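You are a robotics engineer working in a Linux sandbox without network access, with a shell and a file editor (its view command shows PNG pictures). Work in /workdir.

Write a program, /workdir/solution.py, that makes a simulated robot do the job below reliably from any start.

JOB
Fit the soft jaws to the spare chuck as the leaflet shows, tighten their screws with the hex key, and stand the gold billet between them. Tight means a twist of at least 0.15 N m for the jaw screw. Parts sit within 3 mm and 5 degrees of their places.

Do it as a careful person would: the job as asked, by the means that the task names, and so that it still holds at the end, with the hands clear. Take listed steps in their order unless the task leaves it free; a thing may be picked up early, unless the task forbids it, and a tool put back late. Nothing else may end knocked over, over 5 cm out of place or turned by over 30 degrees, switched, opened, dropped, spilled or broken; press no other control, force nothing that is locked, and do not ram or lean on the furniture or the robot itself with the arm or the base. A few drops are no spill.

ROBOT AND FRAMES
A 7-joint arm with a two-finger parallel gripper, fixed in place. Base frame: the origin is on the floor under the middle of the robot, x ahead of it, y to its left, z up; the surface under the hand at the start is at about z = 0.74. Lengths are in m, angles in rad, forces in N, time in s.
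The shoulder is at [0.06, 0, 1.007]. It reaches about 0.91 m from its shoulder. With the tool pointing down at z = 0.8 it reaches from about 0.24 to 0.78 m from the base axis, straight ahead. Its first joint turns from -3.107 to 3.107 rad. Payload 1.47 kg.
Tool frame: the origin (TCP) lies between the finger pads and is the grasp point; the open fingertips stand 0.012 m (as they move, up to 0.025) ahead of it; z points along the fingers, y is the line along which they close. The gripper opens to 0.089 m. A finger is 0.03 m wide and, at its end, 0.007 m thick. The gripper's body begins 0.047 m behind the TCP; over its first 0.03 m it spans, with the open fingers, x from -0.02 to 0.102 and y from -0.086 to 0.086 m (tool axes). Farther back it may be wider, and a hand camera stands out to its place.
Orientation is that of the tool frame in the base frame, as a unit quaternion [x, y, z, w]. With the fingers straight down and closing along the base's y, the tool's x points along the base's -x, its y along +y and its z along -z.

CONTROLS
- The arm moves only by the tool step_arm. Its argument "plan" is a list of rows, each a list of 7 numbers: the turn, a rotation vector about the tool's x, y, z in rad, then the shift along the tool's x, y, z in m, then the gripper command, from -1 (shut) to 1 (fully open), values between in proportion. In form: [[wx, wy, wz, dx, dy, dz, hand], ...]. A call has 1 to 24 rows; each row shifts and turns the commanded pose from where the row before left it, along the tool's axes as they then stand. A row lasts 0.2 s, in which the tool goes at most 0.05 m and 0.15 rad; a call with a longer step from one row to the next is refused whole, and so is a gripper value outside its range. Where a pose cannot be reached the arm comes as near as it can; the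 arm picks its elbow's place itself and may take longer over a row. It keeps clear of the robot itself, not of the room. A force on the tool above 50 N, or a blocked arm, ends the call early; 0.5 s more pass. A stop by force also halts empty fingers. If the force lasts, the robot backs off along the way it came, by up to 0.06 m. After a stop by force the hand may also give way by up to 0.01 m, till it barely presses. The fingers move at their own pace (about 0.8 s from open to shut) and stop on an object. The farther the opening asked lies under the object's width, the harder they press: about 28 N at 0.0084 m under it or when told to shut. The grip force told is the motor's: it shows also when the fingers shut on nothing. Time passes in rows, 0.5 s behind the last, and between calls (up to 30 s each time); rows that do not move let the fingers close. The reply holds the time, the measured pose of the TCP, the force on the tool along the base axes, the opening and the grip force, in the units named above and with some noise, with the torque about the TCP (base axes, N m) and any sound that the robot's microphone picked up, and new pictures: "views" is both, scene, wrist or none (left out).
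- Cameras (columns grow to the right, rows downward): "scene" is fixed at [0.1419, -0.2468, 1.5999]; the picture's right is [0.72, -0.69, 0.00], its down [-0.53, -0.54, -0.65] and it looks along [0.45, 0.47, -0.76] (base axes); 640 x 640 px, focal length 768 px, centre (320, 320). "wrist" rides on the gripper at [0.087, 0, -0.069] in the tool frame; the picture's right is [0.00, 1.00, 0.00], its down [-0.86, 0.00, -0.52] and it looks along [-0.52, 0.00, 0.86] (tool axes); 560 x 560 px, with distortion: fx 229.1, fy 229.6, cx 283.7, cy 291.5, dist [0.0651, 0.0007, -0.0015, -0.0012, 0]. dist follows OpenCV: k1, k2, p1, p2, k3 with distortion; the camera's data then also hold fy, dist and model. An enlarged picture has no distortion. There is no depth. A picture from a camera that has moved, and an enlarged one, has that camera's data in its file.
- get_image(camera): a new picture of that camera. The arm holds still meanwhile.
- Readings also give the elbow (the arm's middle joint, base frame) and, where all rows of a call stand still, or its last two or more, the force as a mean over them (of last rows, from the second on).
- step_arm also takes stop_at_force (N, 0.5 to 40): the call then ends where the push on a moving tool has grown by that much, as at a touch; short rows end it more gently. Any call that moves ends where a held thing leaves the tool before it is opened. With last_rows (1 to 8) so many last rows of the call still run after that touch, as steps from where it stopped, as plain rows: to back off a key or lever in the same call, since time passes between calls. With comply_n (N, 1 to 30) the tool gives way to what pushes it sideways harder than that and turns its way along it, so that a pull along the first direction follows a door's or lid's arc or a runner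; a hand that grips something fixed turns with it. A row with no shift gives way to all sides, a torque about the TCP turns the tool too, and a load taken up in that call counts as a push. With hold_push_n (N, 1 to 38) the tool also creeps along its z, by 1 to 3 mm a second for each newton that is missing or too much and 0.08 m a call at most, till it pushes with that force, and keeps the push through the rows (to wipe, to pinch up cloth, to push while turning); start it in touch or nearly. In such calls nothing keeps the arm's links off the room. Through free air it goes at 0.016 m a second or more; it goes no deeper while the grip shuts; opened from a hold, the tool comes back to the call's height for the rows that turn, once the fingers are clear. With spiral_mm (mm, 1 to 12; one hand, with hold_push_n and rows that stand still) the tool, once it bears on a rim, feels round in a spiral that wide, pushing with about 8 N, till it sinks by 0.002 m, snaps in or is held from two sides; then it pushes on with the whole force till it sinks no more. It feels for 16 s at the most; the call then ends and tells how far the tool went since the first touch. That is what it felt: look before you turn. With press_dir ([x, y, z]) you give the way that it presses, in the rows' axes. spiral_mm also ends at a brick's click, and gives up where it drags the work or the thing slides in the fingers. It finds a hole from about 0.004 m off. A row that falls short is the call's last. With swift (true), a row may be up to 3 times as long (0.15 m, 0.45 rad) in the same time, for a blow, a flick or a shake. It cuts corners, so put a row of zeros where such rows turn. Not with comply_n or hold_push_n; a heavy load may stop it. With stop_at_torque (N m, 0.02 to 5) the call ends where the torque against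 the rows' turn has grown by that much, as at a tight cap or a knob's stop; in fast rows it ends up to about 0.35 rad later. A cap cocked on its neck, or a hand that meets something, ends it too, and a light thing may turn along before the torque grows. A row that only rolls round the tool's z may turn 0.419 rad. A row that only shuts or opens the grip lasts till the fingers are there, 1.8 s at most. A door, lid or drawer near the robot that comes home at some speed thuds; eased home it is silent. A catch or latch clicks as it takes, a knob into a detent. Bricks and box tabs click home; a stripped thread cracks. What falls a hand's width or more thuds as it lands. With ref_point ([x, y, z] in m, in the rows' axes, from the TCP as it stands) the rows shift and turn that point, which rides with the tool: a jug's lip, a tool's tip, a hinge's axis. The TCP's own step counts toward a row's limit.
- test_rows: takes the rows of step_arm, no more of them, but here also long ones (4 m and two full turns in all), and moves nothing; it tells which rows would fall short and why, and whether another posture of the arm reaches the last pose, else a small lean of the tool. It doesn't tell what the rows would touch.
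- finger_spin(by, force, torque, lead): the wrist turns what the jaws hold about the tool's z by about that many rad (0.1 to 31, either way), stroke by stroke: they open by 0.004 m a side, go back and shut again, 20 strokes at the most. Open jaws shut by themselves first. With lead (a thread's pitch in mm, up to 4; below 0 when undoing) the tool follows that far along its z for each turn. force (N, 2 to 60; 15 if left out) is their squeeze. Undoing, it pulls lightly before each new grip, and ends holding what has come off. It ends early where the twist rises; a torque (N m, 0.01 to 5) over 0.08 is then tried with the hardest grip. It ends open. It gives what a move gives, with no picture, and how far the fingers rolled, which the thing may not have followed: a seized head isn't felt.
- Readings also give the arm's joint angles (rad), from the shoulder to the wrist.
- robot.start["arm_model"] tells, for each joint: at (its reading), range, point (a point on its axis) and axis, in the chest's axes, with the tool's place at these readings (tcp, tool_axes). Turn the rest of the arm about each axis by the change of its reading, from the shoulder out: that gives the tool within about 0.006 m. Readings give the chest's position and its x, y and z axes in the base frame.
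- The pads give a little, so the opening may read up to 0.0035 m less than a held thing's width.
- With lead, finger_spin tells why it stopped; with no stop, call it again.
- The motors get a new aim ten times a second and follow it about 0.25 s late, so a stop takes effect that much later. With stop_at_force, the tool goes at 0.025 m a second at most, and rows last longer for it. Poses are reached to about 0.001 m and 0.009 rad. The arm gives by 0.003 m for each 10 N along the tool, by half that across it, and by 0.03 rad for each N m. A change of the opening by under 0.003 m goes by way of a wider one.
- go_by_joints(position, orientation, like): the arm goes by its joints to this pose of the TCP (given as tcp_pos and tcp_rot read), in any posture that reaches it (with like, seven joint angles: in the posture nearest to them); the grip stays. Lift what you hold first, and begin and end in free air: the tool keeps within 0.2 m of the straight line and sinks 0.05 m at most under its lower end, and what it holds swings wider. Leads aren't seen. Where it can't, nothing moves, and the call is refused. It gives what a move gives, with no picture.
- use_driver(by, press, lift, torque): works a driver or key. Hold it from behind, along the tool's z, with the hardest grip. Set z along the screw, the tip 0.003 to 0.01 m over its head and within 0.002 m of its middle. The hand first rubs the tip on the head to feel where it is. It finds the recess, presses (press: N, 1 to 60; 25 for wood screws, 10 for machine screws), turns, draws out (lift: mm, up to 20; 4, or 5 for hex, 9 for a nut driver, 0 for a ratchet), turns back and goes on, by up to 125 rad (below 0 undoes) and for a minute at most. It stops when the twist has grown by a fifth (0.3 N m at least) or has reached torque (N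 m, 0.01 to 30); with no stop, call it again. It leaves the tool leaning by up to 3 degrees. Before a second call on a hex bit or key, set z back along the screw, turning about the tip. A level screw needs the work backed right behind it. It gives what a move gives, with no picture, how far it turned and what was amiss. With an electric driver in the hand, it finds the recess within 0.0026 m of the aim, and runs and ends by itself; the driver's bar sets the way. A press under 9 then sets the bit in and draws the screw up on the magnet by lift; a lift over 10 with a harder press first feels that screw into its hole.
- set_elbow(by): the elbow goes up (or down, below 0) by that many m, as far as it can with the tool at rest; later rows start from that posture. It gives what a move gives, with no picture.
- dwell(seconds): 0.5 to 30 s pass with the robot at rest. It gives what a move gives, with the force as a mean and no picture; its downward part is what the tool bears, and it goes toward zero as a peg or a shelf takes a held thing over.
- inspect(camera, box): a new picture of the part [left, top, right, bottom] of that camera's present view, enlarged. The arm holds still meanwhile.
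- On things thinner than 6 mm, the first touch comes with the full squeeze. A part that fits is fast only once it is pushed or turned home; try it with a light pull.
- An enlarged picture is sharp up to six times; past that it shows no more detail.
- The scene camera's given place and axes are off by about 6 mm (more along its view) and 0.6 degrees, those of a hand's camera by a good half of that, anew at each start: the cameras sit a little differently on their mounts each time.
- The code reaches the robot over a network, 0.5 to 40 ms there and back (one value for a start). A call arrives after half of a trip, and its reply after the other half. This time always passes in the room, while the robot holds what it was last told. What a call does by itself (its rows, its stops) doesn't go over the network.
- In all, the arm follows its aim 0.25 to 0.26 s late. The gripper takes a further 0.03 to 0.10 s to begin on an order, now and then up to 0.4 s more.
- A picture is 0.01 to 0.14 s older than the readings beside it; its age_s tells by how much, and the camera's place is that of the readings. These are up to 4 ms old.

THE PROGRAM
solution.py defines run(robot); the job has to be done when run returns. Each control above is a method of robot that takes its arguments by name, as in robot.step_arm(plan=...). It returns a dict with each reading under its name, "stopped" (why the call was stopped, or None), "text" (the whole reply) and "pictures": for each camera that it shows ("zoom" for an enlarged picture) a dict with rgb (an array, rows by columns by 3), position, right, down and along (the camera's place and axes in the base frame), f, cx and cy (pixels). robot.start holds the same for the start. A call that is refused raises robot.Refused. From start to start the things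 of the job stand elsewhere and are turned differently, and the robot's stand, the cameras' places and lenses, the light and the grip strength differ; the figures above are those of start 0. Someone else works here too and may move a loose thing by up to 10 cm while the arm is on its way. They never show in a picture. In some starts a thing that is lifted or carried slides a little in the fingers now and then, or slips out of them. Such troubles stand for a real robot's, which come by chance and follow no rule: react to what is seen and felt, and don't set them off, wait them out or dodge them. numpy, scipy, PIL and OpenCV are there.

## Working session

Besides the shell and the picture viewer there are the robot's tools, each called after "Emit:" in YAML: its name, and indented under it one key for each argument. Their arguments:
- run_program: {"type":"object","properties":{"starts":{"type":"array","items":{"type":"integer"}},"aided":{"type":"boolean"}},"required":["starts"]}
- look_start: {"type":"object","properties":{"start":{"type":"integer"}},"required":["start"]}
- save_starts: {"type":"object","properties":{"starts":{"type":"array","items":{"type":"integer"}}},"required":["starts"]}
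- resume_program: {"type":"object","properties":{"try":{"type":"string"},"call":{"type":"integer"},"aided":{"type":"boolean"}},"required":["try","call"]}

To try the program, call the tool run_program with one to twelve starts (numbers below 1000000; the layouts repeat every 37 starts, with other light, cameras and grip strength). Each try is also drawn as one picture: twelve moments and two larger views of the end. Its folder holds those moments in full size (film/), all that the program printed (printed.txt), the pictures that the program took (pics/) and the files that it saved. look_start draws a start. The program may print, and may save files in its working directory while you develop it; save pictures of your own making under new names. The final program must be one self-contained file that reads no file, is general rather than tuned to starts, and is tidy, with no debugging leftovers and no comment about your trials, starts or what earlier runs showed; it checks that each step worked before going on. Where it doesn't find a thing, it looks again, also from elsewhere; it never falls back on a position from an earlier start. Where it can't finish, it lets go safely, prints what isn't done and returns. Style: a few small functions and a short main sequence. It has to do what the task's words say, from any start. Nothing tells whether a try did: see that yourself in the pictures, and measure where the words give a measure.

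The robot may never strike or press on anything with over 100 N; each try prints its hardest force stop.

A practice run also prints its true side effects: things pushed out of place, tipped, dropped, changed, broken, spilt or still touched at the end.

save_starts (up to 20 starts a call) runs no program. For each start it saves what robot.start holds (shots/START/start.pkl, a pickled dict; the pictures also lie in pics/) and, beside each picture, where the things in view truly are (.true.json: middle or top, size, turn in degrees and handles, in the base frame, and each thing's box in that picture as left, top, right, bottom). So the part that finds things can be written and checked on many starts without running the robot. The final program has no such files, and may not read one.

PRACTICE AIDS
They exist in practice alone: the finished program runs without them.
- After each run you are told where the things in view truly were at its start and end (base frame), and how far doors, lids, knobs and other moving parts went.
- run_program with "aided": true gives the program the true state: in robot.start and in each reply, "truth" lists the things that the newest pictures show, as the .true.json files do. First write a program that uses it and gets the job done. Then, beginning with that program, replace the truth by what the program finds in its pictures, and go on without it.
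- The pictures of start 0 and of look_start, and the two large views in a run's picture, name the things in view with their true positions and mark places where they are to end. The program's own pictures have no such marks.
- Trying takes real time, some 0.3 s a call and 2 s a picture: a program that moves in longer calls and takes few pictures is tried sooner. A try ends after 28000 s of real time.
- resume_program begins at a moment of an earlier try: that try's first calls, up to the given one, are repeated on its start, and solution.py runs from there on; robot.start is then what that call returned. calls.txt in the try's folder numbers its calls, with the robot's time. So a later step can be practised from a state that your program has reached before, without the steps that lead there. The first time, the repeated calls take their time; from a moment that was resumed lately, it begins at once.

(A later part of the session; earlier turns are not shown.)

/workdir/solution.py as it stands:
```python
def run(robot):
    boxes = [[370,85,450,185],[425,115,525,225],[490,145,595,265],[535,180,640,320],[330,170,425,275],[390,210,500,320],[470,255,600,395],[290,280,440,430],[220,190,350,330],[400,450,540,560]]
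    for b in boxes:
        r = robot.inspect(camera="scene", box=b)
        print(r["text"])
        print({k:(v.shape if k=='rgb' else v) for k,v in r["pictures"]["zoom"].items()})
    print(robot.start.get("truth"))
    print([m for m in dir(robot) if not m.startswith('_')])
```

View /workdir/tmp/a.png

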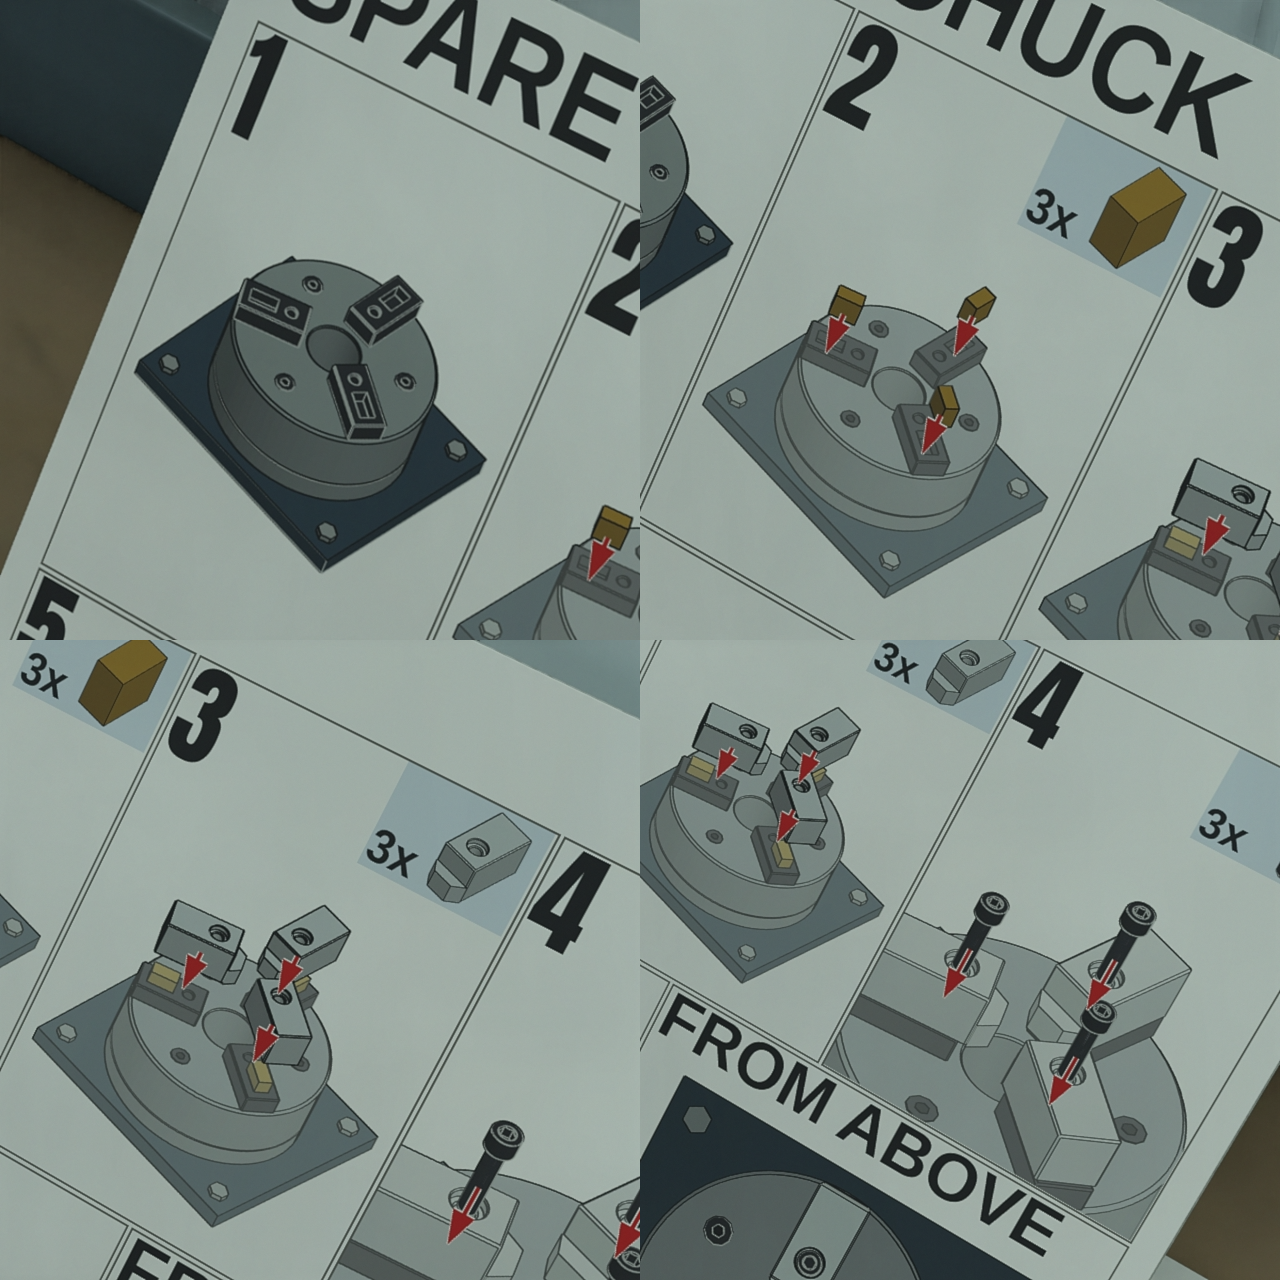

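View /workdir/tmp/b.png

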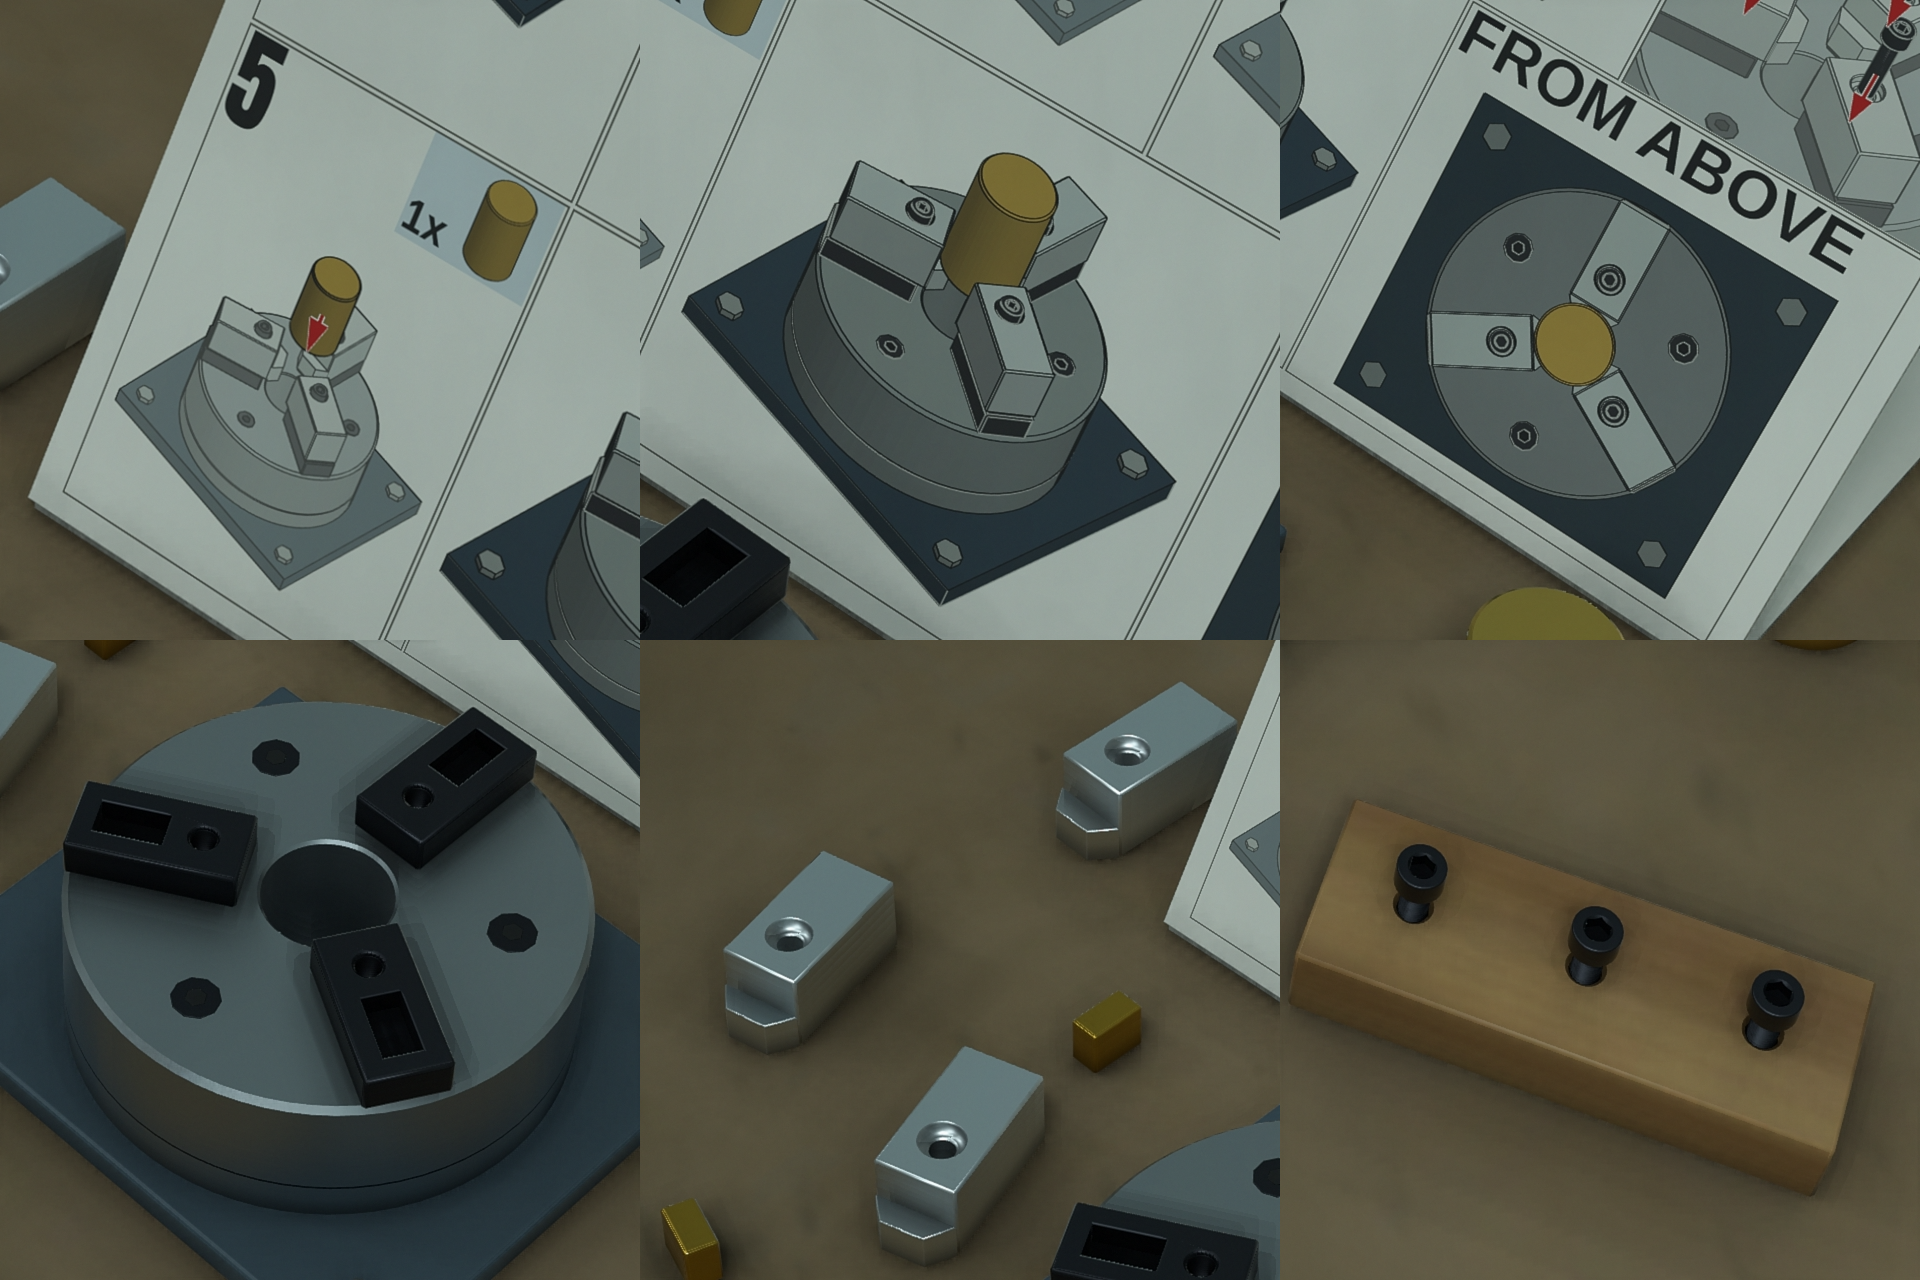

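```bash
cd /workdir; python3 -c "
import pickle, json, numpy as np
names=set()
for i in range(37):
    s=pickle.load(open(f'shots/{i}/start.pkl','rb'))
    th={}
    for c in ('scene','wrist'):
        for t in json.load(open(f'shots/{i}/pics/000_{c}.true.json'))['things']:
            th[tuple(t['centre'])]=t
    print(i,np.round(s['tcp_pos'],2).tolist(), np.round(s['joint angles'],1).tolist(), len(th))
    d={}
    for t in th.values():
        d.setdefault(t['name'],[]).append((*t['centre'][:2],int(t['yaw'])))
        names.add((t['name'],tuple(t['size']),tuple(t['foot_top_z']),t['tilt'], tuple(sorted(t.keys()))))
    if i<8:
      for k,v in d.items(): print('    ',k[:9],v)
    else:
      print('     far', {k[:7]:round(max(np.hypot(x-.06,y) for x,y,_ in v),2) for k,v in d.items()},'near',round(min(np.hypot(x-.06,y) for v in d.values() for x,y,_ in v),2))
for n in sorted(names): print(n)
"
```

```text
0 [0.38, 0.37, 1.12] [0.9, 0.1, 0.0, 1.5, 0.0, 1.5, -2.3] 10
     brass dri [(0.555, 0.365, -109), (0.461, 0.37, -32), (0.713, 0.339, -1)]
     soft jaw [(0.635, 0.329, 17), (0.806, 0.417, -2), (0.661, 0.432, 13)]
     anodized  [(0.716, -0.028, -66)]
     jaw screw [(0.545, -0.023, -67), (0.564, -0.065, -67), (0.582, -0.107, -67)]
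1 [0.42, 0.28, 1.06] [0.7, -0.1, 0.0, 1.9, 0.0, 1.3, -2.5] 11
     brass dri [(0.42, 0.369, 61), (0.533, 0.423, -13), (0.516, 0.459, -8)]
     soft jaw [(0.702, 0.386, 17), (0.611, 0.442, -34), (0.547, 0.572, 2)]
     anodized  [(0.705, 0.04, 9)]
     jaw screw [(0.562, 0.052, -57), (0.587, 0.014, -57), (0.612, -0.025, -57)]
     screw rac [(0.587, 0.014, -57)]
2 [0.44, -0.22, 1.05] [-0.8, -0.2, 0.3, 2.0, 0.0, 1.3, 2.6] 13
     brass dri [(0.627, 0.328, 61), (0.535, 0.322, 0), (0.523, 0.409, 116)]
     soft jaw [(0.708, 0.368, 19), (0.681, 0.425, 0), (0.74, 0.508, 127)]
     anodized  [(0.697, -0.049, -150)]
     jaw screw [(0.548, -0.001, -90), (0.548, -0.047, -90), (0.548, -0.093, -90)]
     red-handl [(0.578, -0.231, -79)]
     key holde [(0.578, -0.231, -79)]
     screw rac [(0.548, -0.047, -90)]
3 [0.35, 0.31, 1.02] [0.8, -0.2, 0.0, 2.1, 0.0, 1.3, -2.3] 10
     brass dri [(0.504, 0.186, -40), (0.466, 0.228, -1), (0.652, 0.284, 29)]
     soft jaw [(0.735, 0.214, 10), (0.718, 0.323, 11), (0.641, 0.405, -179)]
     anodized  [(0.726, -0.112, 40)]
     jaw screw [(0.494, -0.105, -62), (0.515, -0.145, -62), (0.537, -0.186, -62)]
4 [0.39, 0.07, 1.09] [1.4, -0.8, -0.7, 2.1, -0.5, 1.7, -2.4] 11
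     brass dri [(0.447, 0.225, -35), (0.477, 0.331, -13), (0.602, 0.463, 39)]
     soft jaw [(0.667, 0.331, 17), (0.684, 0.407, -23), (0.612, 0.522, 149)]
     anodized  [(0.719, -0.041, -103)]
     jaw screw [(0.495, 0.092, -72), (0.509, 0.048, -72), (0.523, 0.004, -72)]
     screw rac [(0.509, 0.048, -72)]
5 [-0.13, -0.46, 1.04] [-1.9, 0.1, -0.0, 1.8, 0.0, 1.3, 1.2] 13
     brass dri [(0.362, -0.387, 25), (0.496, -0.546, -101), (0.438, -0.432, -49)]
     soft jaw [(0.375, -0.644, -121), (0.462, -0.628, 95), (0.516, -0.638, -95)]
     anodized  [(0.037, -0.642, 140)]
     jaw screw [(0.121, -0.384, 171), (0.076, -0.377, 171), (0.031, -0.37, 171)]
     red-handl [(-0.093, -0.66, -172)]
     key holde [(-0.093, -0.66, -172)]
     screw rac [(0.076, -0.377, 171)]
6 [0.51, 0.08, 1.03] [1.7, -0.5, -1.3, 1.9, -0.5, 1.4, -2.6] 12
     brass dri [(0.442, 0.21, -114), (0.574, 0.292, 28), (0.532, 0.24, 24)]
     soft jaw [(0.579, 0.197, -89), (0.668, 0.172, 21), (0.596, 0.35, -179)]
     anodized  [(0.649, -0.216, -46)]
     jaw screw [(0.569, -0.155, -93), (0.567, -0.201, -93), (0.565, -0.247, -93)]
     leaflet [(0.833, 0.007, -88)]
     screw rac [(0.567, -0.201, -93)]
7 [0.36, -0.24, 1.1] [-0.7, -0.3, -0.0, 2.0, -0.0, 1.5, 2.5] 10
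     brass dri [(0.403, -0.364, -112), (0.518, -0.516, -93), (0.502, -0.572, 41)]
     soft jaw [(0.443, -0.581, -67), (0.484, -0.703, -105), (0.597, -0.492, -108)]
     anodized  [(0.042, -0.573, 157)]
     jaw screw [(0.097, -0.372, -152), (0.056, -0.394, -152), (0.016, -0.416, -152)]
8 [0.28, -0.44, 1.07] [-1.1, 0.1, -0.0, 1.7, 0.0, 1.4, 2.0] 12
     far {'brass d': np.float64(0.65), 'soft ja': np.float64(0.83), 'anodize': np.float64(0.57), 'jaw scr': np.float64(0.44), 'screw r': np.float64(0.42), 'leaflet': np.float64(0.79)} near 0.41
9 [0.27, 0.36, 1.08] [1.0, -0.2, 0.0, 1.9, 0.0, 1.4, -2.1] 10
     far {'brass d': np.float64(0.64), 'soft ja': np.float64(0.8), 'anodize': np.float64(0.62), 'jaw scr': np.float64(0.37)} near 0.37
10 [0.3, 0.39, 1.1] [1.0, -0.1, 0.0, 1.7, 0.0, 1.5, -2.1] 10
     far {'brass d': np.float64(0.62), 'soft ja': np.float64(0.76), 'anodize': np.float64(0.57), 'jaw scr': np.float64(0.39)} near 0.36
11 [0.43, -0.13, 1.02] [-0.7, -0.3, 0.3, 2.2, 0.1, 1.3, 2.7] 11
     far {'brass d': np.float64(0.64), 'soft ja': np.float64(0.75), 'anodize': np.float64(0.69), 'jaw scr': np.float64(0.66), 'screw r': np.float64(0.63)} near 0.53
12 [0.18, 0.48, 1.03] [1.3, 0.1, 0.0, 1.8, 0.0, 1.3, -1.8] 10
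     far {'brass d': np.float64(0.65), 'soft ja': np.float64(0.83), 'anodize': np.float64(0.66), 'jaw scr': np.float64(0.4)} near 0.38
13 [0.36, -0.08, 1.11] [-1.7, -1.0, 0.7, 2.1, 0.7, 1.9, 2.1] 12
     far {'brass d': np.float64(0.67), 'soft ja': np.float64(0.77), 'anodize': np.float64(0.63), 'jaw scr': np.float64(0.47), 'screw r': np.float64(0.45), 'red-han': np.float64(0.64)} near 0.43
14 [0.46, -0.14, 1.05] [-0.9, -0.2, 0.5, 2.0, 0.1, 1.3, 2.7] 10
     far {'brass d': np.float64(0.69), 'soft ja': np.float64(0.85), 'anodize': np.float64(0.65), 'jaw scr': np.float64(0.49)} near 0.46
15 [0.46, -0.12, 1.01] [-0.7, -0.2, 0.4, 2.1, 0.1, 1.2, 2.8] 11
     far {'brass d': np.float64(0.64), 'soft ja': np.float64(0.71), 'anodize': np.float64(0.67), 'jaw scr': np.float64(0.59), 'screw r': np.float64(0.55)} near 0.47
16 [0.37, -0.25, 1.09] [-0.6, -0.3, -0.0, 2.0, -0.0, 1.4, 2.5] 12
     far {'brass d': np.float64(0.6), 'soft ja': np.float64(0.71), 'anodize': np.float64(0.67), 'jaw scr': np.float64(0.46), 'screw r': np.float64(0.44), 'red-han': np.float64(0.69)} near 0.37
17 [0.44, 0.3, 1.02] [0.6, 0.0, 0.1, 1.9, -0.0, 1.3, -2.5] 11
     far {'brass d': np.float64(0.76), 'soft ja': np.float64(0.86), 'anodize': np.float64(0.58), 'jaw scr': np.float64(0.45), 'screw r': np.float64(0.44)} near 0.44
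18 [0.33, 0.39, 1.04] [0.9, -0.0, 0.0, 1.8, 0.0, 1.3, -2.2] 11
     far {'brass d': np.float64(0.67), 'soft ja': np.float64(0.78), 'anodize': np.float64(0.58), 'jaw scr': np.float64(0.44), 'screw r': np.float64(0.42)} near 0.41
19 [0.44, -0.14, 1.03] [-0.8, -0.3, 0.4, 2.1, 0.1, 1.3, 2.7] 13
     far {'brass d': np.float64(0.75), 'soft ja': np.float64(0.83), 'anodize': np.float64(0.66), 'jaw scr': np.float64(0.56), 'screw r': np.float64(0.55), 'red-han': np.float64(0.68), 'key hol': np.float64(0.68)} near 0.53
20 [0.35, 0.4, 1.05] [0.9, 0.0, 0.0, 1.8, -0.0, 1.3, -2.2] 10
     far {'brass d': np.float64(0.58), 'soft ja': np.float64(0.84), 'anodize': np.float64(0.68), 'jaw scr': np.float64(0.6)} near 0.55
21 [0.44, -0.12, 1.07] [-0.6, -0.3, 0.2, 2.0, 0.1, 1.4, 2.8] 10
     far {'brass d': np.float64(0.67), 'soft ja': np.float64(0.79), 'anodize': np.float64(0.66), 'jaw scr': np.float64(0.55)} near 0.51
22 [0.45, -0.1, 1.06] [-0.7, -0.3, 0.4, 2.0, 0.1, 1.4, 2.8] 13
     far {'brass d': np.float64(0.7), 'soft ja': np.float64(0.78), 'anodize': np.float64(0.67), 'jaw scr': np.float64(0.44), 'screw r': np.float64(0.43), 'red-han': np.float64(0.69), 'key hol': np.float64(0.69)} near 0.43
23 [0.4, -0.23, 1.12] [-0.7, -0.2, 0.1, 1.8, 0.0, 1.5, 2.5] 12
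     far {'brass d': np.float64(0.48), 'soft ja': np.float64(0.76), 'anodize': np.float64(0.68), 'jaw scr': np.float64(0.61), 'screw r': np.float64(0.58), 'red-han': np.float64(0.74)} near 0.45
24 [0.45, -0.11, 1.04] [-0.7, -0.3, 0.4, 2.1, 0.1, 1.3, 2.8] 10
     far {'brass d': np.float64(0.77), 'soft ja': np.float64(0.84), 'anodize': np.float64(0.58), 'jaw scr': np.float64(0.46)} near 0.44
25 [0.09, -0.46, 1.07] [-1.5, -0.1, -0.0, 1.8, 0.0, 1.4, 1.6] 13
     far {'brass d': np.float64(0.72), 'soft ja': np.float64(0.79), 'anodize': np.float64(0.66), 'jaw scr': np.float64(0.54), 'screw r': np.float64(0.51), 'red-han': np.float64(0.72), 'key hol': np.float64(0.72)} near 0.48
26 [0.4, 0.3, 1.06] [0.7, -0.1, 0.0, 1.9, 0.0, 1.4, -2.4] 11
     far {'brass d': np.float64(0.65), 'soft ja': np.float64(0.8), 'anodize': np.float64(0.59), 'jaw scr': np.float64(0.4), 'screw r': np.float64(0.39)} near 0.37
27 [0.41, -0.34, 1.04] [-0.7, 0.0, -0.1, 1.8, 0.0, 1.3, 2.4] 11
     far {'brass d': np.float64(0.8), 'soft ja': np.float64(0.85), 'anodize': np.float64(0.59), 'jaw scr': np.float64(0.44), 'screw r': np.float64(0.41)} near 0.39
28 [0.3, -0.27, 1.07] [-0.9, -0.4, 0.0, 2.1, 0.0, 1.4, 2.3] 11
     far {'brass d': np.float64(0.62), 'soft ja': np.float64(0.75), 'anodize': np.float64(0.67), 'jaw scr': np.float64(0.49), 'screw r': np.float64(0.46)} near 0.42
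29 [0.18, 0.39, 1.02] [1.3, -0.2, 0.0, 2.1, 0.0, 1.2, -1.9] 10
     far {'brass d': np.float64(0.7), 'soft ja': np.float64(0.79), 'anodize': np.float64(0.65), 'jaw scr': np.float64(0.49)} near 0.46
30 [0.25, 0.41, 1.06] [1.1, -0.1, 0.0, 1.9, 0.0, 1.3, -2.0] 10
     far {'brass d': np.float64(0.66), 'soft ja': np.float64(0.83), 'anodize': np.float64(0.69), 'jaw scr': np.float64(0.46)} near 0.41
31 [0.28, 0.36, 1.03] [1.0, -0.2, -0.0, 2.1, -0.0, 1.3, -2.1] 10
     far {'brass d': np.float64(0.67), 'soft ja': np.float64(0.81), 'anodize': np.float64(0.65), 'jaw scr': np.float64(0.45)} near 0.41
32 [0.27, 0.29, 1.05] [0.9, -0.4, 0.0, 2.2, 0.0, 1.4, -2.2] 10
     far {'brass d': np.float64(0.6), 'soft ja': np.float64(0.83), 'anodize': np.float64(0.7), 'jaw scr': np.float64(0.46)} near 0.41
33 [0.41, -0.08, 1.11] [-1.6, -0.8, 0.9, 1.9, 0.6, 1.8, 2.3] 13
     far {'brass d': np.float64(0.66), 'soft ja': np.float64(0.75), 'anodize': np.float64(0.58), 'jaw scr': np.float64(0.42), 'red-han': np.float64(0.55), 'screw r': np.float64(0.41), 'key hol': np.float64(0.55)} near 0.4
34 [0.4, -0.24, 1.06] [-0.7, -0.2, 0.1, 2.0, 0.0, 1.3, 2.5] 10
     far {'brass d': np.float64(0.72), 'soft ja': np.float64(0.83), 'anodize': np.float64(0.59), 'jaw scr': np.float64(0.46)} near 0.45
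35 [0.46, 0.09, 1.03] [1.6, -0.6, -1.1, 2.1, -0.6, 1.4, -2.4] 13
     far {'brass d': np.float64(0.59), 'soft ja': np.float64(0.78), 'anodize': np.float64(0.58), 'jaw scr': np.float64(0.49), 'screw r': np.float64(0.47), 'red-han': np.float64(0.65), 'key hol': np.float64(0.65)} near 0.46
36 [0.29, 0.35, 1.06] [1.0, -0.2, 0.0, 2.0, 0.0, 1.4, -2.2] 10
     far {'brass d': np.float64(0.74), 'soft ja': np.float64(0.87), 'anodize': np.float64(0.66), 'jaw scr': np.float64(0.56)} near 0.54
('anodized setting billet', (0.044, 0.044, 0.06), (0.74, 0.8), 0, ('box', 'centre', 'foot_top_z', 'name', 'size', 'tilt', 'yaw'))
('anodized setting billet', (0.044, 0.044, 0.06), (0.74, 0.8), 0, ('centre', 'foot_top_z', 'name', 'size', 'tilt', 'yaw'))
('brass drive key', (0.022, 0.012, 0.018), (0.74, 0.758), 0, ('box', 'centre', 'foot_top_z', 'name', 'size', 'tilt', 'yaw'))
('brass drive key', (0.022, 0.012, 0.018), (0.74, 0.758), 0, ('centre', 'foot_top_z', 'name', 'size', 'tilt', 'yaw'))
('jaw screw', (0.013, 0.013, 0.043), (0.746, 0.789), 0, ('box', 'centre', 'foot_top_z', 'name', 'size', 'tilt', 'yaw'))
('jaw screw', (0.013, 0.013, 0.043), (0.746, 0.789), 0, ('centre', 'foot_top_z', 'name', 'size', 'tilt', 'yaw'))
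('key holder', (0.064, 0.064, 0.04), (0.74, 0.78), 0, ('box', 'centre', 'foot_top_z', 'name', 'size', 'tilt', 'yaw'))
('leaflet', (0.42, 0.193, 0.265), (0.74, 1.005), 0, ('box', 'centre', 'foot_top_z', 'name', 'size', 'tilt', 'yaw'))
('red-handled hex key', (0.08, 0.018, 0.116), (0.746, 0.862), 0, ('box', 'centre', 'foot_top_z', 'name', 'size', 'tilt', 'yaw'))
('red-handled hex key', (0.08, 0.018, 0.116), (0.746, 0.862), 0, ('centre', 'foot_top_z', 'name', 'size', 'tilt', 'yaw'))
('screw rack', (0.14, 0.05, 0.028), (0.74, 0.768), 0, ('box', 'centre', 'foot_top_z', 'name', 'size', 'tilt', 'yaw'))
('screw rack', (0.14, 0.05, 0.028), (0.74, 0.768), 0, ('centre', 'foot_top_z', 'name', 'size', 'tilt', 'yaw'))
('soft jaw', (0.067, 0.03, 0.03), (0.74, 0.77), 0, ('box', 'centre', 'foot_top_z', 'name', 'size', 'tilt', 'yaw'))
('soft jaw', (0.067, 0.03, 0.03), (0.74, 0.77), 0, ('centre', 'foot_top_z', 'name', 'size', 'tilt', 'yaw'))
```

Emit:
look_start:
  start: 5

```text
t: 0.0
tcp_pos: [-0.1257, -0.4589, 1.0411]
tcp_rot: [0.0, 1.0, 0.0, 0.0]
contact_force: [-0.1, -0.9, -0.7]
moment: [0.0, 0.0, 0.0]
finger_gap: 0.0887
grip_force: 0.0
joint angles: [-1.939, 0.054, -0.017, 1.765, 0.002, 1.323, 1.185]
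elbow: [0.0366, -0.0645, 1.3004]
chest position: [-0.0003, -0.0002, 1.0071]
chest axes: [[1.0, 0.0, 0.0], [0.0, 1.0, 0.0], [0.0, 0.0, 1.0]]
pictures: runs/004_start5/pics/000_scene.png, runs/004_start5/pics/000_wrist.png
```

View /workdir/runs/004_start5/pics/000_scene.png

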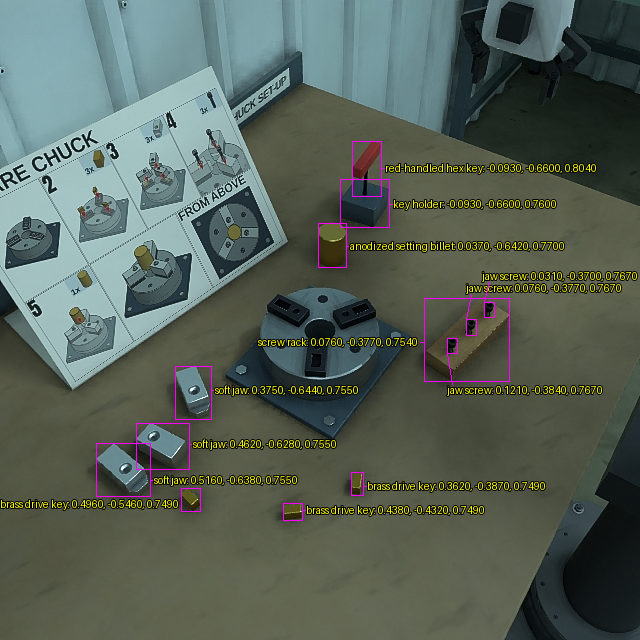

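```bash
cd /workdir; python3 -c "
import pickle, numpy as np, cv2
ims=[];ws=[]
for i in range(18,37):
    s=pickle.load(open(f'shots/{i}/start.pkl','rb'))
    ims.append(cv2.resize(s['pictures']['scene']['rgb'],(400,400),interpolation=cv2.INTER_AREA))
ims.append(ims[0]*0)
m=np.vstack([np.hstack(ims[r*5:r*5+5]) for r in range(4)])
cv2.imwrite(f'tmp/scenes2.png',m[...,::-1])
print(pickle.load(open(f'shots/0/start.pkl','rb'))['arm_model'])
"
```

```text
{'at': [0.8512, 0.06772, 0.00628, 1.53135, -0.00052, 1.54235, -2.28446], 'range': [[-3.05433, 3.05433], [-2.02458, 2.05949], [-3.05433, 3.05433], [-0.05236, 3.15905], [-3.05433, 3.05433], [-1.65806, 3.10669], [-3.05433, 3.05433]], 'point': [[0.06, 0.0, 0.0], [0.06, 0.0, 0.0], [0.0731, 0.0149, 0.2923], [0.1074, 0.0545, 0.2888], [0.3328, 0.3151, 0.3565], [0.3328, 0.3151, 0.3565], [0.3826, 0.3725, 0.2595]], 'axis': [[0.0, 0.0, 1.0], [-0.752, 0.6591, 0.0], [0.0447, 0.0509, 0.9977], [-0.7562, 0.6543, 0.0004], [0.6541, 0.7559, -0.0284], [-0.7562, 0.6543, -0.0001], [0.0001, 0.0, -1.0]], 'slides': [False, False, False, False, False, False, False], 'tcp': [0.3826, 0.3725, 0.1097], 'tool_axes': [[-1.0, -0.0004, 0.0], [-0.0004, 1.0, 0.0], [0.0001, 0.0, -1.0]]}
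```

View /workdir/tmp/scenes2.png

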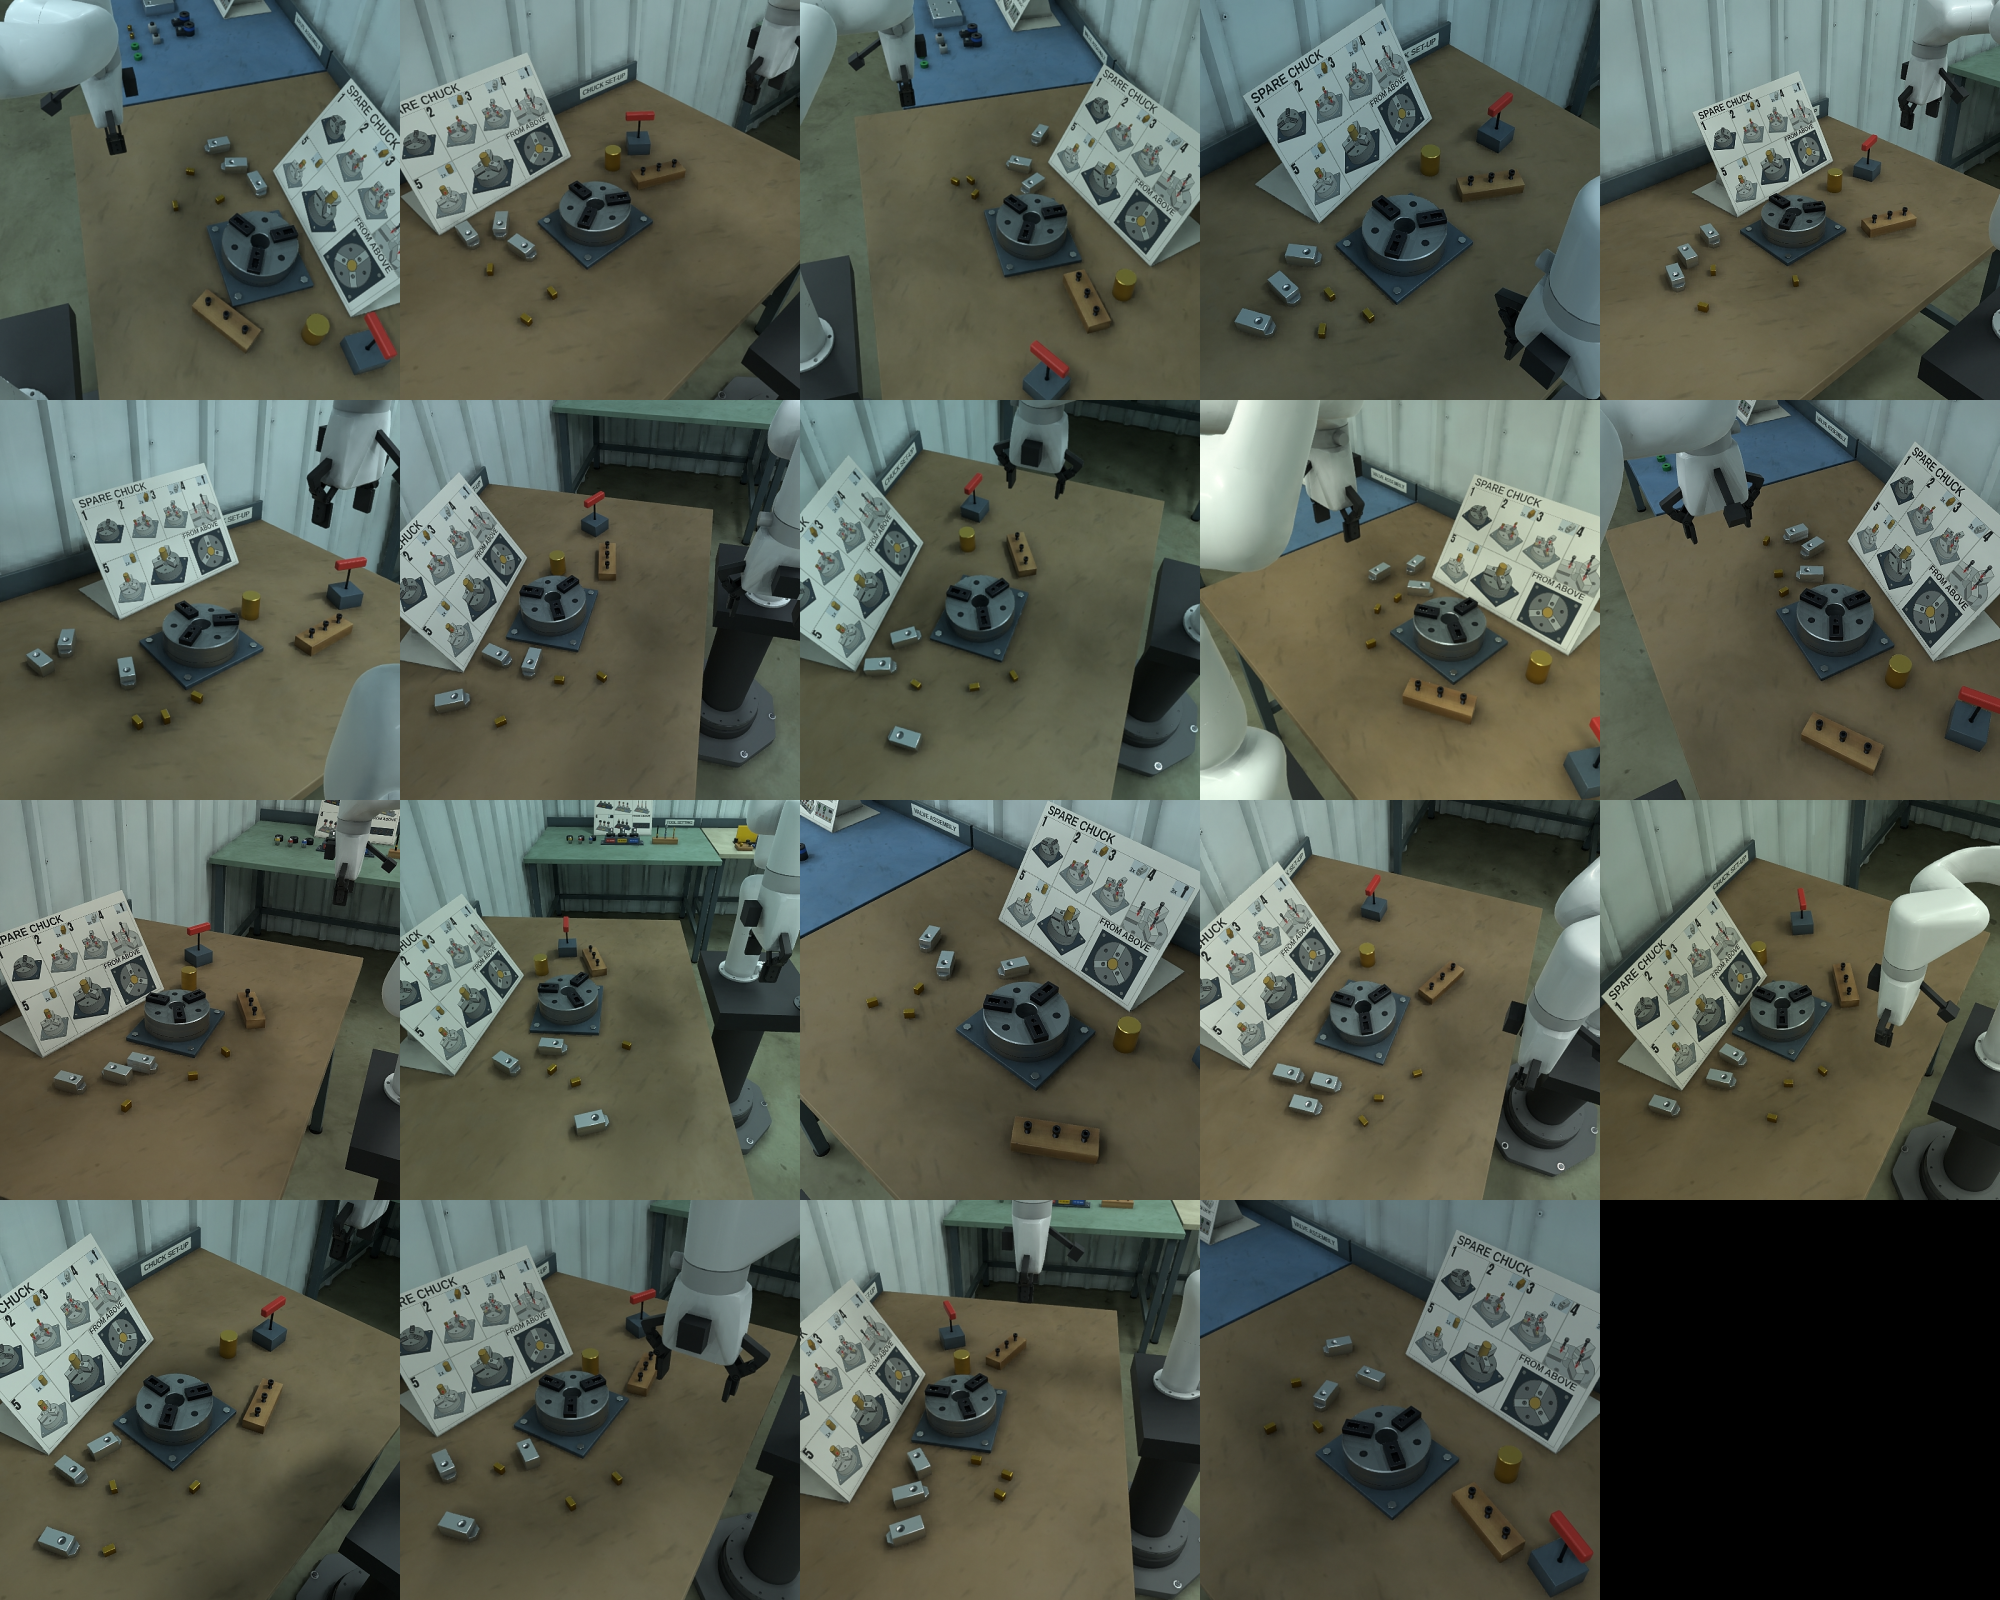

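```bash
mkdir -p /workdir/dev; cd /workdir/dev; cat > base0.py <<'EOF'
import numpy as np, cv2, pickle, time
from scipy.spatial.transform import Rotation as Rot

def down(yaw, tilt=0.0):
    """tool x points along heading yaw; tilt about tool y"""
    c, s = np.cos(yaw), np.sin(yaw)
    R = np.array([[c, s, 0], [s, -c, 0], [0, 0, -1.0]])
    return R @ Rot.from_rotvec([0, tilt, 0]).as_matrix()

class Arm:
    def __init__(s, robot):
        s.robot = robot; s.hand = 1.0; s.take(robot.start); s.log=[]
    def take(s, r):
        s.r = r
        if 'tcp_pos' in r:
            s.p = np.array(r['tcp_pos']); s.R = Rot.from_quat(r['tcp_rot']).as_matrix()
            s.q = np.array(r['joint angles']); s.gap = r['finger_gap']; s.f = np.array(r['contact_force'])
        return r
    def rows(s, p, R, step=0.045, turn=0.14, w=None):
        if w is None: w = Rot.from_matrix(s.R.T @ R).as_rotvec()
        d = np.asarray(p) - s.p
        n = max(1, int(np.ceil(max(np.linalg.norm(d) / step, np.linalg.norm(w) / turn))))
        out = []
        for i in range(n):
            Ri = s.R @ Rot.from_rotvec(w * i / n).as_matrix()
            out.append([*map(float, w / n), *map(float, Ri.T @ d / n), s.hand])
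        return out
    def go(s, p, R=None, step=0.045, **kw):
        R = s.R if R is None else R
        rows = s.rows(p, R, step)
        for i in range(0, len(rows), 24):
            s.take(s.robot.step_arm(plan=rows[i:i + 24], **kw))
        e = Rot.from_matrix(s.R.T @ R).as_rotvec()
        print('go err mm', np.round((s.p - p) * 1000, 2), 'mrad', np.round(e * 1000, 1), 'q', np.round(s.q, 2), 'f', s.f, s.r['stopped'])
    def grip(s, hand):
        s.hand = hand
        s.take(s.robot.step_arm(plan=[[0,0,0,0,0,0,hand]]))
        print('grip', hand, s.gap, s.r['grip_force'], s.p)
    def snap(s, name='', cam='wrist', box=None):
        r = s.robot.get_image(camera=cam) if box is None else s.robot.inspect(camera=cam, box=[int(b) for b in box])
        pic = list(r['pictures'].values())[0]
        s.log.append(dict(name=name, pic=pic, p=s.p.copy(), R=s.R.copy(), gap=s.gap, keys=list(r.keys()), text=r['text'], truth=r.get('truth')))
        return pic
    def save(s, fn='log.pkl'):
        pickle.dump(s.log, open(fn, 'wb'))

def project(pic, P):
    P = np.atleast_2d(P) - pic['position']
    x, y, z = P @ pic['right'], P @ pic['down'], P @ pic['along']
    x, y = x / z, y / z
    if 'dist' in pic:
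        k1, k2, p1, p2, k3 = pic['dist']; r2 = x * x + y * y
        k = 1 + k1 * r2 + k2 * r2 ** 2 + k3 * r2 ** 3
        x, y = x * k + 2 * p1 * x * y + p2 * (r2 + 2 * x * x), y * k + p1 * (r2 + 2 * y * y) + 2 * p2 * x * y
    return np.stack([pic['f'] * x + pic['cx'], pic.get('fy', pic['f']) * y + pic['cy']], -1)

def onplane(pic, uv, z):
    uv = np.atleast_2d(uv).astype(float)
    d = np.outer((uv[:, 0] - pic['cx']) / pic['f'], pic['right']) + np.outer((uv[:, 1] - pic['cy']) / pic.get('fy', pic['f']), pic['down']) + pic['along']
    return pic['position'] + d * ((z - pic['position'][2]) / d[:, 2])[:, None]
EOF
python3 -c "
from base0 import *
s=pickle.load(open('../shots/0/start.pkl','rb'))
pic=s['pictures']['scene']
for z in (0.79,0.80,0.81): print(onplane(pic,[[366,340]],z))
print(onplane(pic,[[281,357],[375,434],[449,369]],0.752))
"
cat > exp.py <<'EOF'
def run(robot):
    a = Arm(robot)
    C = np.array([0.612, 0.185, 0.80])
    a.snap('start')
    for k, (yaw, h, off) in enumerate([(np.pi*0.85, 0.10, 0.0), (np.pi*0.85, 0.16, 0.04), (np.pi*0.5, 0.10, 0.0), (0.0, 0.14, 0.0), (-np.pi*0.4, 0.10, 0.0)]):
        R = down(yaw)
        p = C + [0, 0, h] - R[:, 0] * off
        a.go([*a.p[:2], max(a.p[2],1.0)]); a.go([*p[:2], 1.0], R)
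        a.go(p, R); a.go(p, R)
        pic = a.snap(f'v{k}')
        u, v = project(pic, C)[0]
        a.snap(f'z{k}', box=[u - 130, v - 130, u + 130, v + 130])
        print(a.log[-1]['text'], a.log[-1]['keys'])
    a.snap('scene', 'scene')
    a.save()
EOF
cat base0.py exp.py > ../solution.py
```

```text
[[0.64810491 0.18698219 0.79      ]]
[[0.6418547 0.1816262 0.8      ]]
[[0.63560448 0.1762702  0.81      ]]
[[0.56395364 0.26875455 0.752     ]
 [0.56663933 0.0905062  0.752     ]
 [0.71694855 0.09171987 0.752     ]]
```

```bash
cd /workdir/dev; sed -i 's/\[0.612, 0.185, 0.80\]/[0.640, 0.180, 0.80]/' exp.py; cat base0.py exp.py > ../solution.py
```

```text
(no output)
```

Emit:
run_program:
  starts: [0]
  aided: true

```text
start 0: the program ran to its end; ended at 30 s after 32 calls; force stops 0; side effects: none; picture: runs/005_start0/film.png
truly, at the start (base frame, m): brass drive key middle [0.555, 0.365, 0.749], turned -109.0 degrees; soft jaw middle [0.635, 0.329, 0.755], turned 17.0 degrees; brass drive key middle [0.461, 0.37, 0.749], turned -32.0 degrees; soft jaw middle [0.806, 0.417, 0.755], turned -2.0 degrees; brass drive key middle [0.713, 0.339, 0.749], turned -1.0 degrees; soft jaw middle [0.661, 0.432, 0.755], turned 13.0 degrees; anodized setting billet middle [0.716, -0.028, 0.77], turned -66.0 degrees; jaw screw middle [0.545, -0.023, 0.767], turned -67.0 degrees; jaw screw middle [0.564, -0.065, 0.767], turned -67.0 degrees; jaw screw middle [0.582, -0.107, 0.767], turned -67.0 degrees
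truly, at the end (base frame, m): brass drive key middle [0.555, 0.365, 0.749], turned -109.0 degrees; soft jaw middle [0.635, 0.329, 0.755], turned 17.0 degrees; brass drive key middle [0.461, 0.37, 0.749], turned -32.0 degrees; soft jaw middle [0.806, 0.417, 0.755], turned -2.0 degrees; brass drive key middle [0.713, 0.339, 0.749], turned -1.0 degrees; soft jaw middle [0.661, 0.432, 0.755], turned 13.0 degrees; anodized setting billet middle [0.716, -0.028, 0.77], turned -66.0 degrees; jaw screw middle [0.545, -0.023, 0.767], turned -67.0 degrees; jaw screw middle [0.564, -0.065, 0.767], turned -67.0 degrees; jaw screw middle [0.582, -0.107, 0.767], turned -67.0 degrees; leaflet middle [0.87, 0.16, 0.873], turned -88.0 degrees; screw rack middle [0.564, -0.065, 0.754], turned -67.0 degrees; key holder middle [0.713, -0.227, 0.76], turned -117.0 degrees
f its own ['stopped', 'text', '2.20 times; it has an f, cx and cy of its own', 'truth', 'pictures']
go err mm [2.  0.3 0.1] mrad [0. 0. 0.] q [ 0.45  0.49 -0.22  1.3   0.1   1.37 -2.43] f [ 0.2 -0.4 -0.7] None
go err mm [-0.64  0.36 -0.3 ] mrad [-0.5 -1.9 -1.3] q [ 0.39  0.62 -0.21  1.1   0.12  1.44 -2.47] f [-0.3 -0.2 -0.4] None
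go err mm [-1.24 -0.14  1.9 ] mrad [2.4 1.5 1.2] q [ 0.42  0.61 -0.24  1.23  0.14  1.32 -2.49] f [0.  0.1 1. ] None
go err mm [-0.24 -0.34 -2.3 ] mrad [0.5 1.9 1.2] q [ 0.42  0.61 -0.24  1.23  0.14  1.31 -2.49] f [-0.3 -1.  -0.4] None
2.20 times; it has an f, cx and cy of its own ['stopped', 'text', '2.20 times; it has an f, cx and cy of its own', 'truth', 'pictures']
go err mm [-0.1 -1.8 -2.8] mrad [0. 0. 0.] q [ 0.4   0.61 -0.24  1.12  0.13  1.43 -2.48] f [0.3 0.1 0.2] None
go err mm [1.  2.8 5.2] mrad [1.4 1.4 1.4] q [ 0.6   0.51 -0.42  1.28  0.2   1.39 -1.38] f [0.2 0.3 0.5] None
go err mm [ 0.5 -0.7  3.7] mrad [0.  2.8 1.4] q [ 0.6   0.55 -0.38  1.52  0.22  1.12 -1.4 ] f [-0.1 -0.2 -0.1] None
go err mm [-1.5  0.9 -1.2] mrad [-4.2 -4.2  2.8] q [ 0.6   0.55 -0.38  1.52  0.22  1.11 -1.4 ] f [0.2 0.9 0. ] None
2.20 times; it has an f, cx and cy of its own ['stopped', 'text', '2.20 times; it has an f, cx and cy of its own', 'truth', 'pictures']
go err mm [ 0.9  1.5 -2.9] mrad [ 1.4 -1.4  0. ] q [ 0.6   0.51 -0.42  1.31  0.21  1.37 -1.39] f [0.3 0.5 0.1] None
go err mm [-0.2 -1.7 -0.6] mrad [-2.  2. -4.] q [ 0.76  0.55 -0.66  1.31  0.34  1.39  0.11] f [-0.1 -1.2  0.6] None
go err mm [ 0.2 -2.8 -0.1] mrad [ 6. -2. -2.] q [ 0.77  0.57 -0.64  1.45  0.35  1.24  0.1 ] f [0.2 0.2 0.4] None
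go err mm [-0.3  0.8  0.1] mrad [ 6.  0. -2.] q [ 0.78  0.57 -0.64  1.44  0.34  1.24  0.1 ] f [-0.1 -0.2  0.1] None
2.20 times; it has an f, cx and cy of its own ['stopped', 'text', '2.20 times; it has an f, cx and cy of its own', 'truth', 'pictures']
go err mm [ 0.9  0.4 -1. ] mrad [-10.   2.   2.] q [ 0.77  0.56 -0.68  1.3   0.35  1.4   0.11] f [-0.3  0.4 -0.6] None
go err mm [-1.6  1.5  0.7] mrad [-6.3 -5.3  2.4] q [ 0.91  0.62 -0.9   1.31  0.48  1.42  1.3 ] f [-0.5  0.9 -0.9] None
go err mm [ 1.2  1.  -0.9] mrad [ 3.2 -2.4  4. ] q [ 0.91  0.7  -0.83  1.49  0.53  1.2   1.25] f [ 0.8 -0.7  0.5] None
go err mm [-0.6 -0.1 -0.1] mrad [ 3.2 -2.4 -6. ] q [ 0.91  0.69 -0.84  1.5   0.53  1.19  1.25] f [ 1.1 -0.2 -0.4] None
2.20 times; it has an f, cx and cy of its own ['stopped', 'text', '2.20 times; it has an f, cx and cy of its own', 'truth', 'pictures']
```

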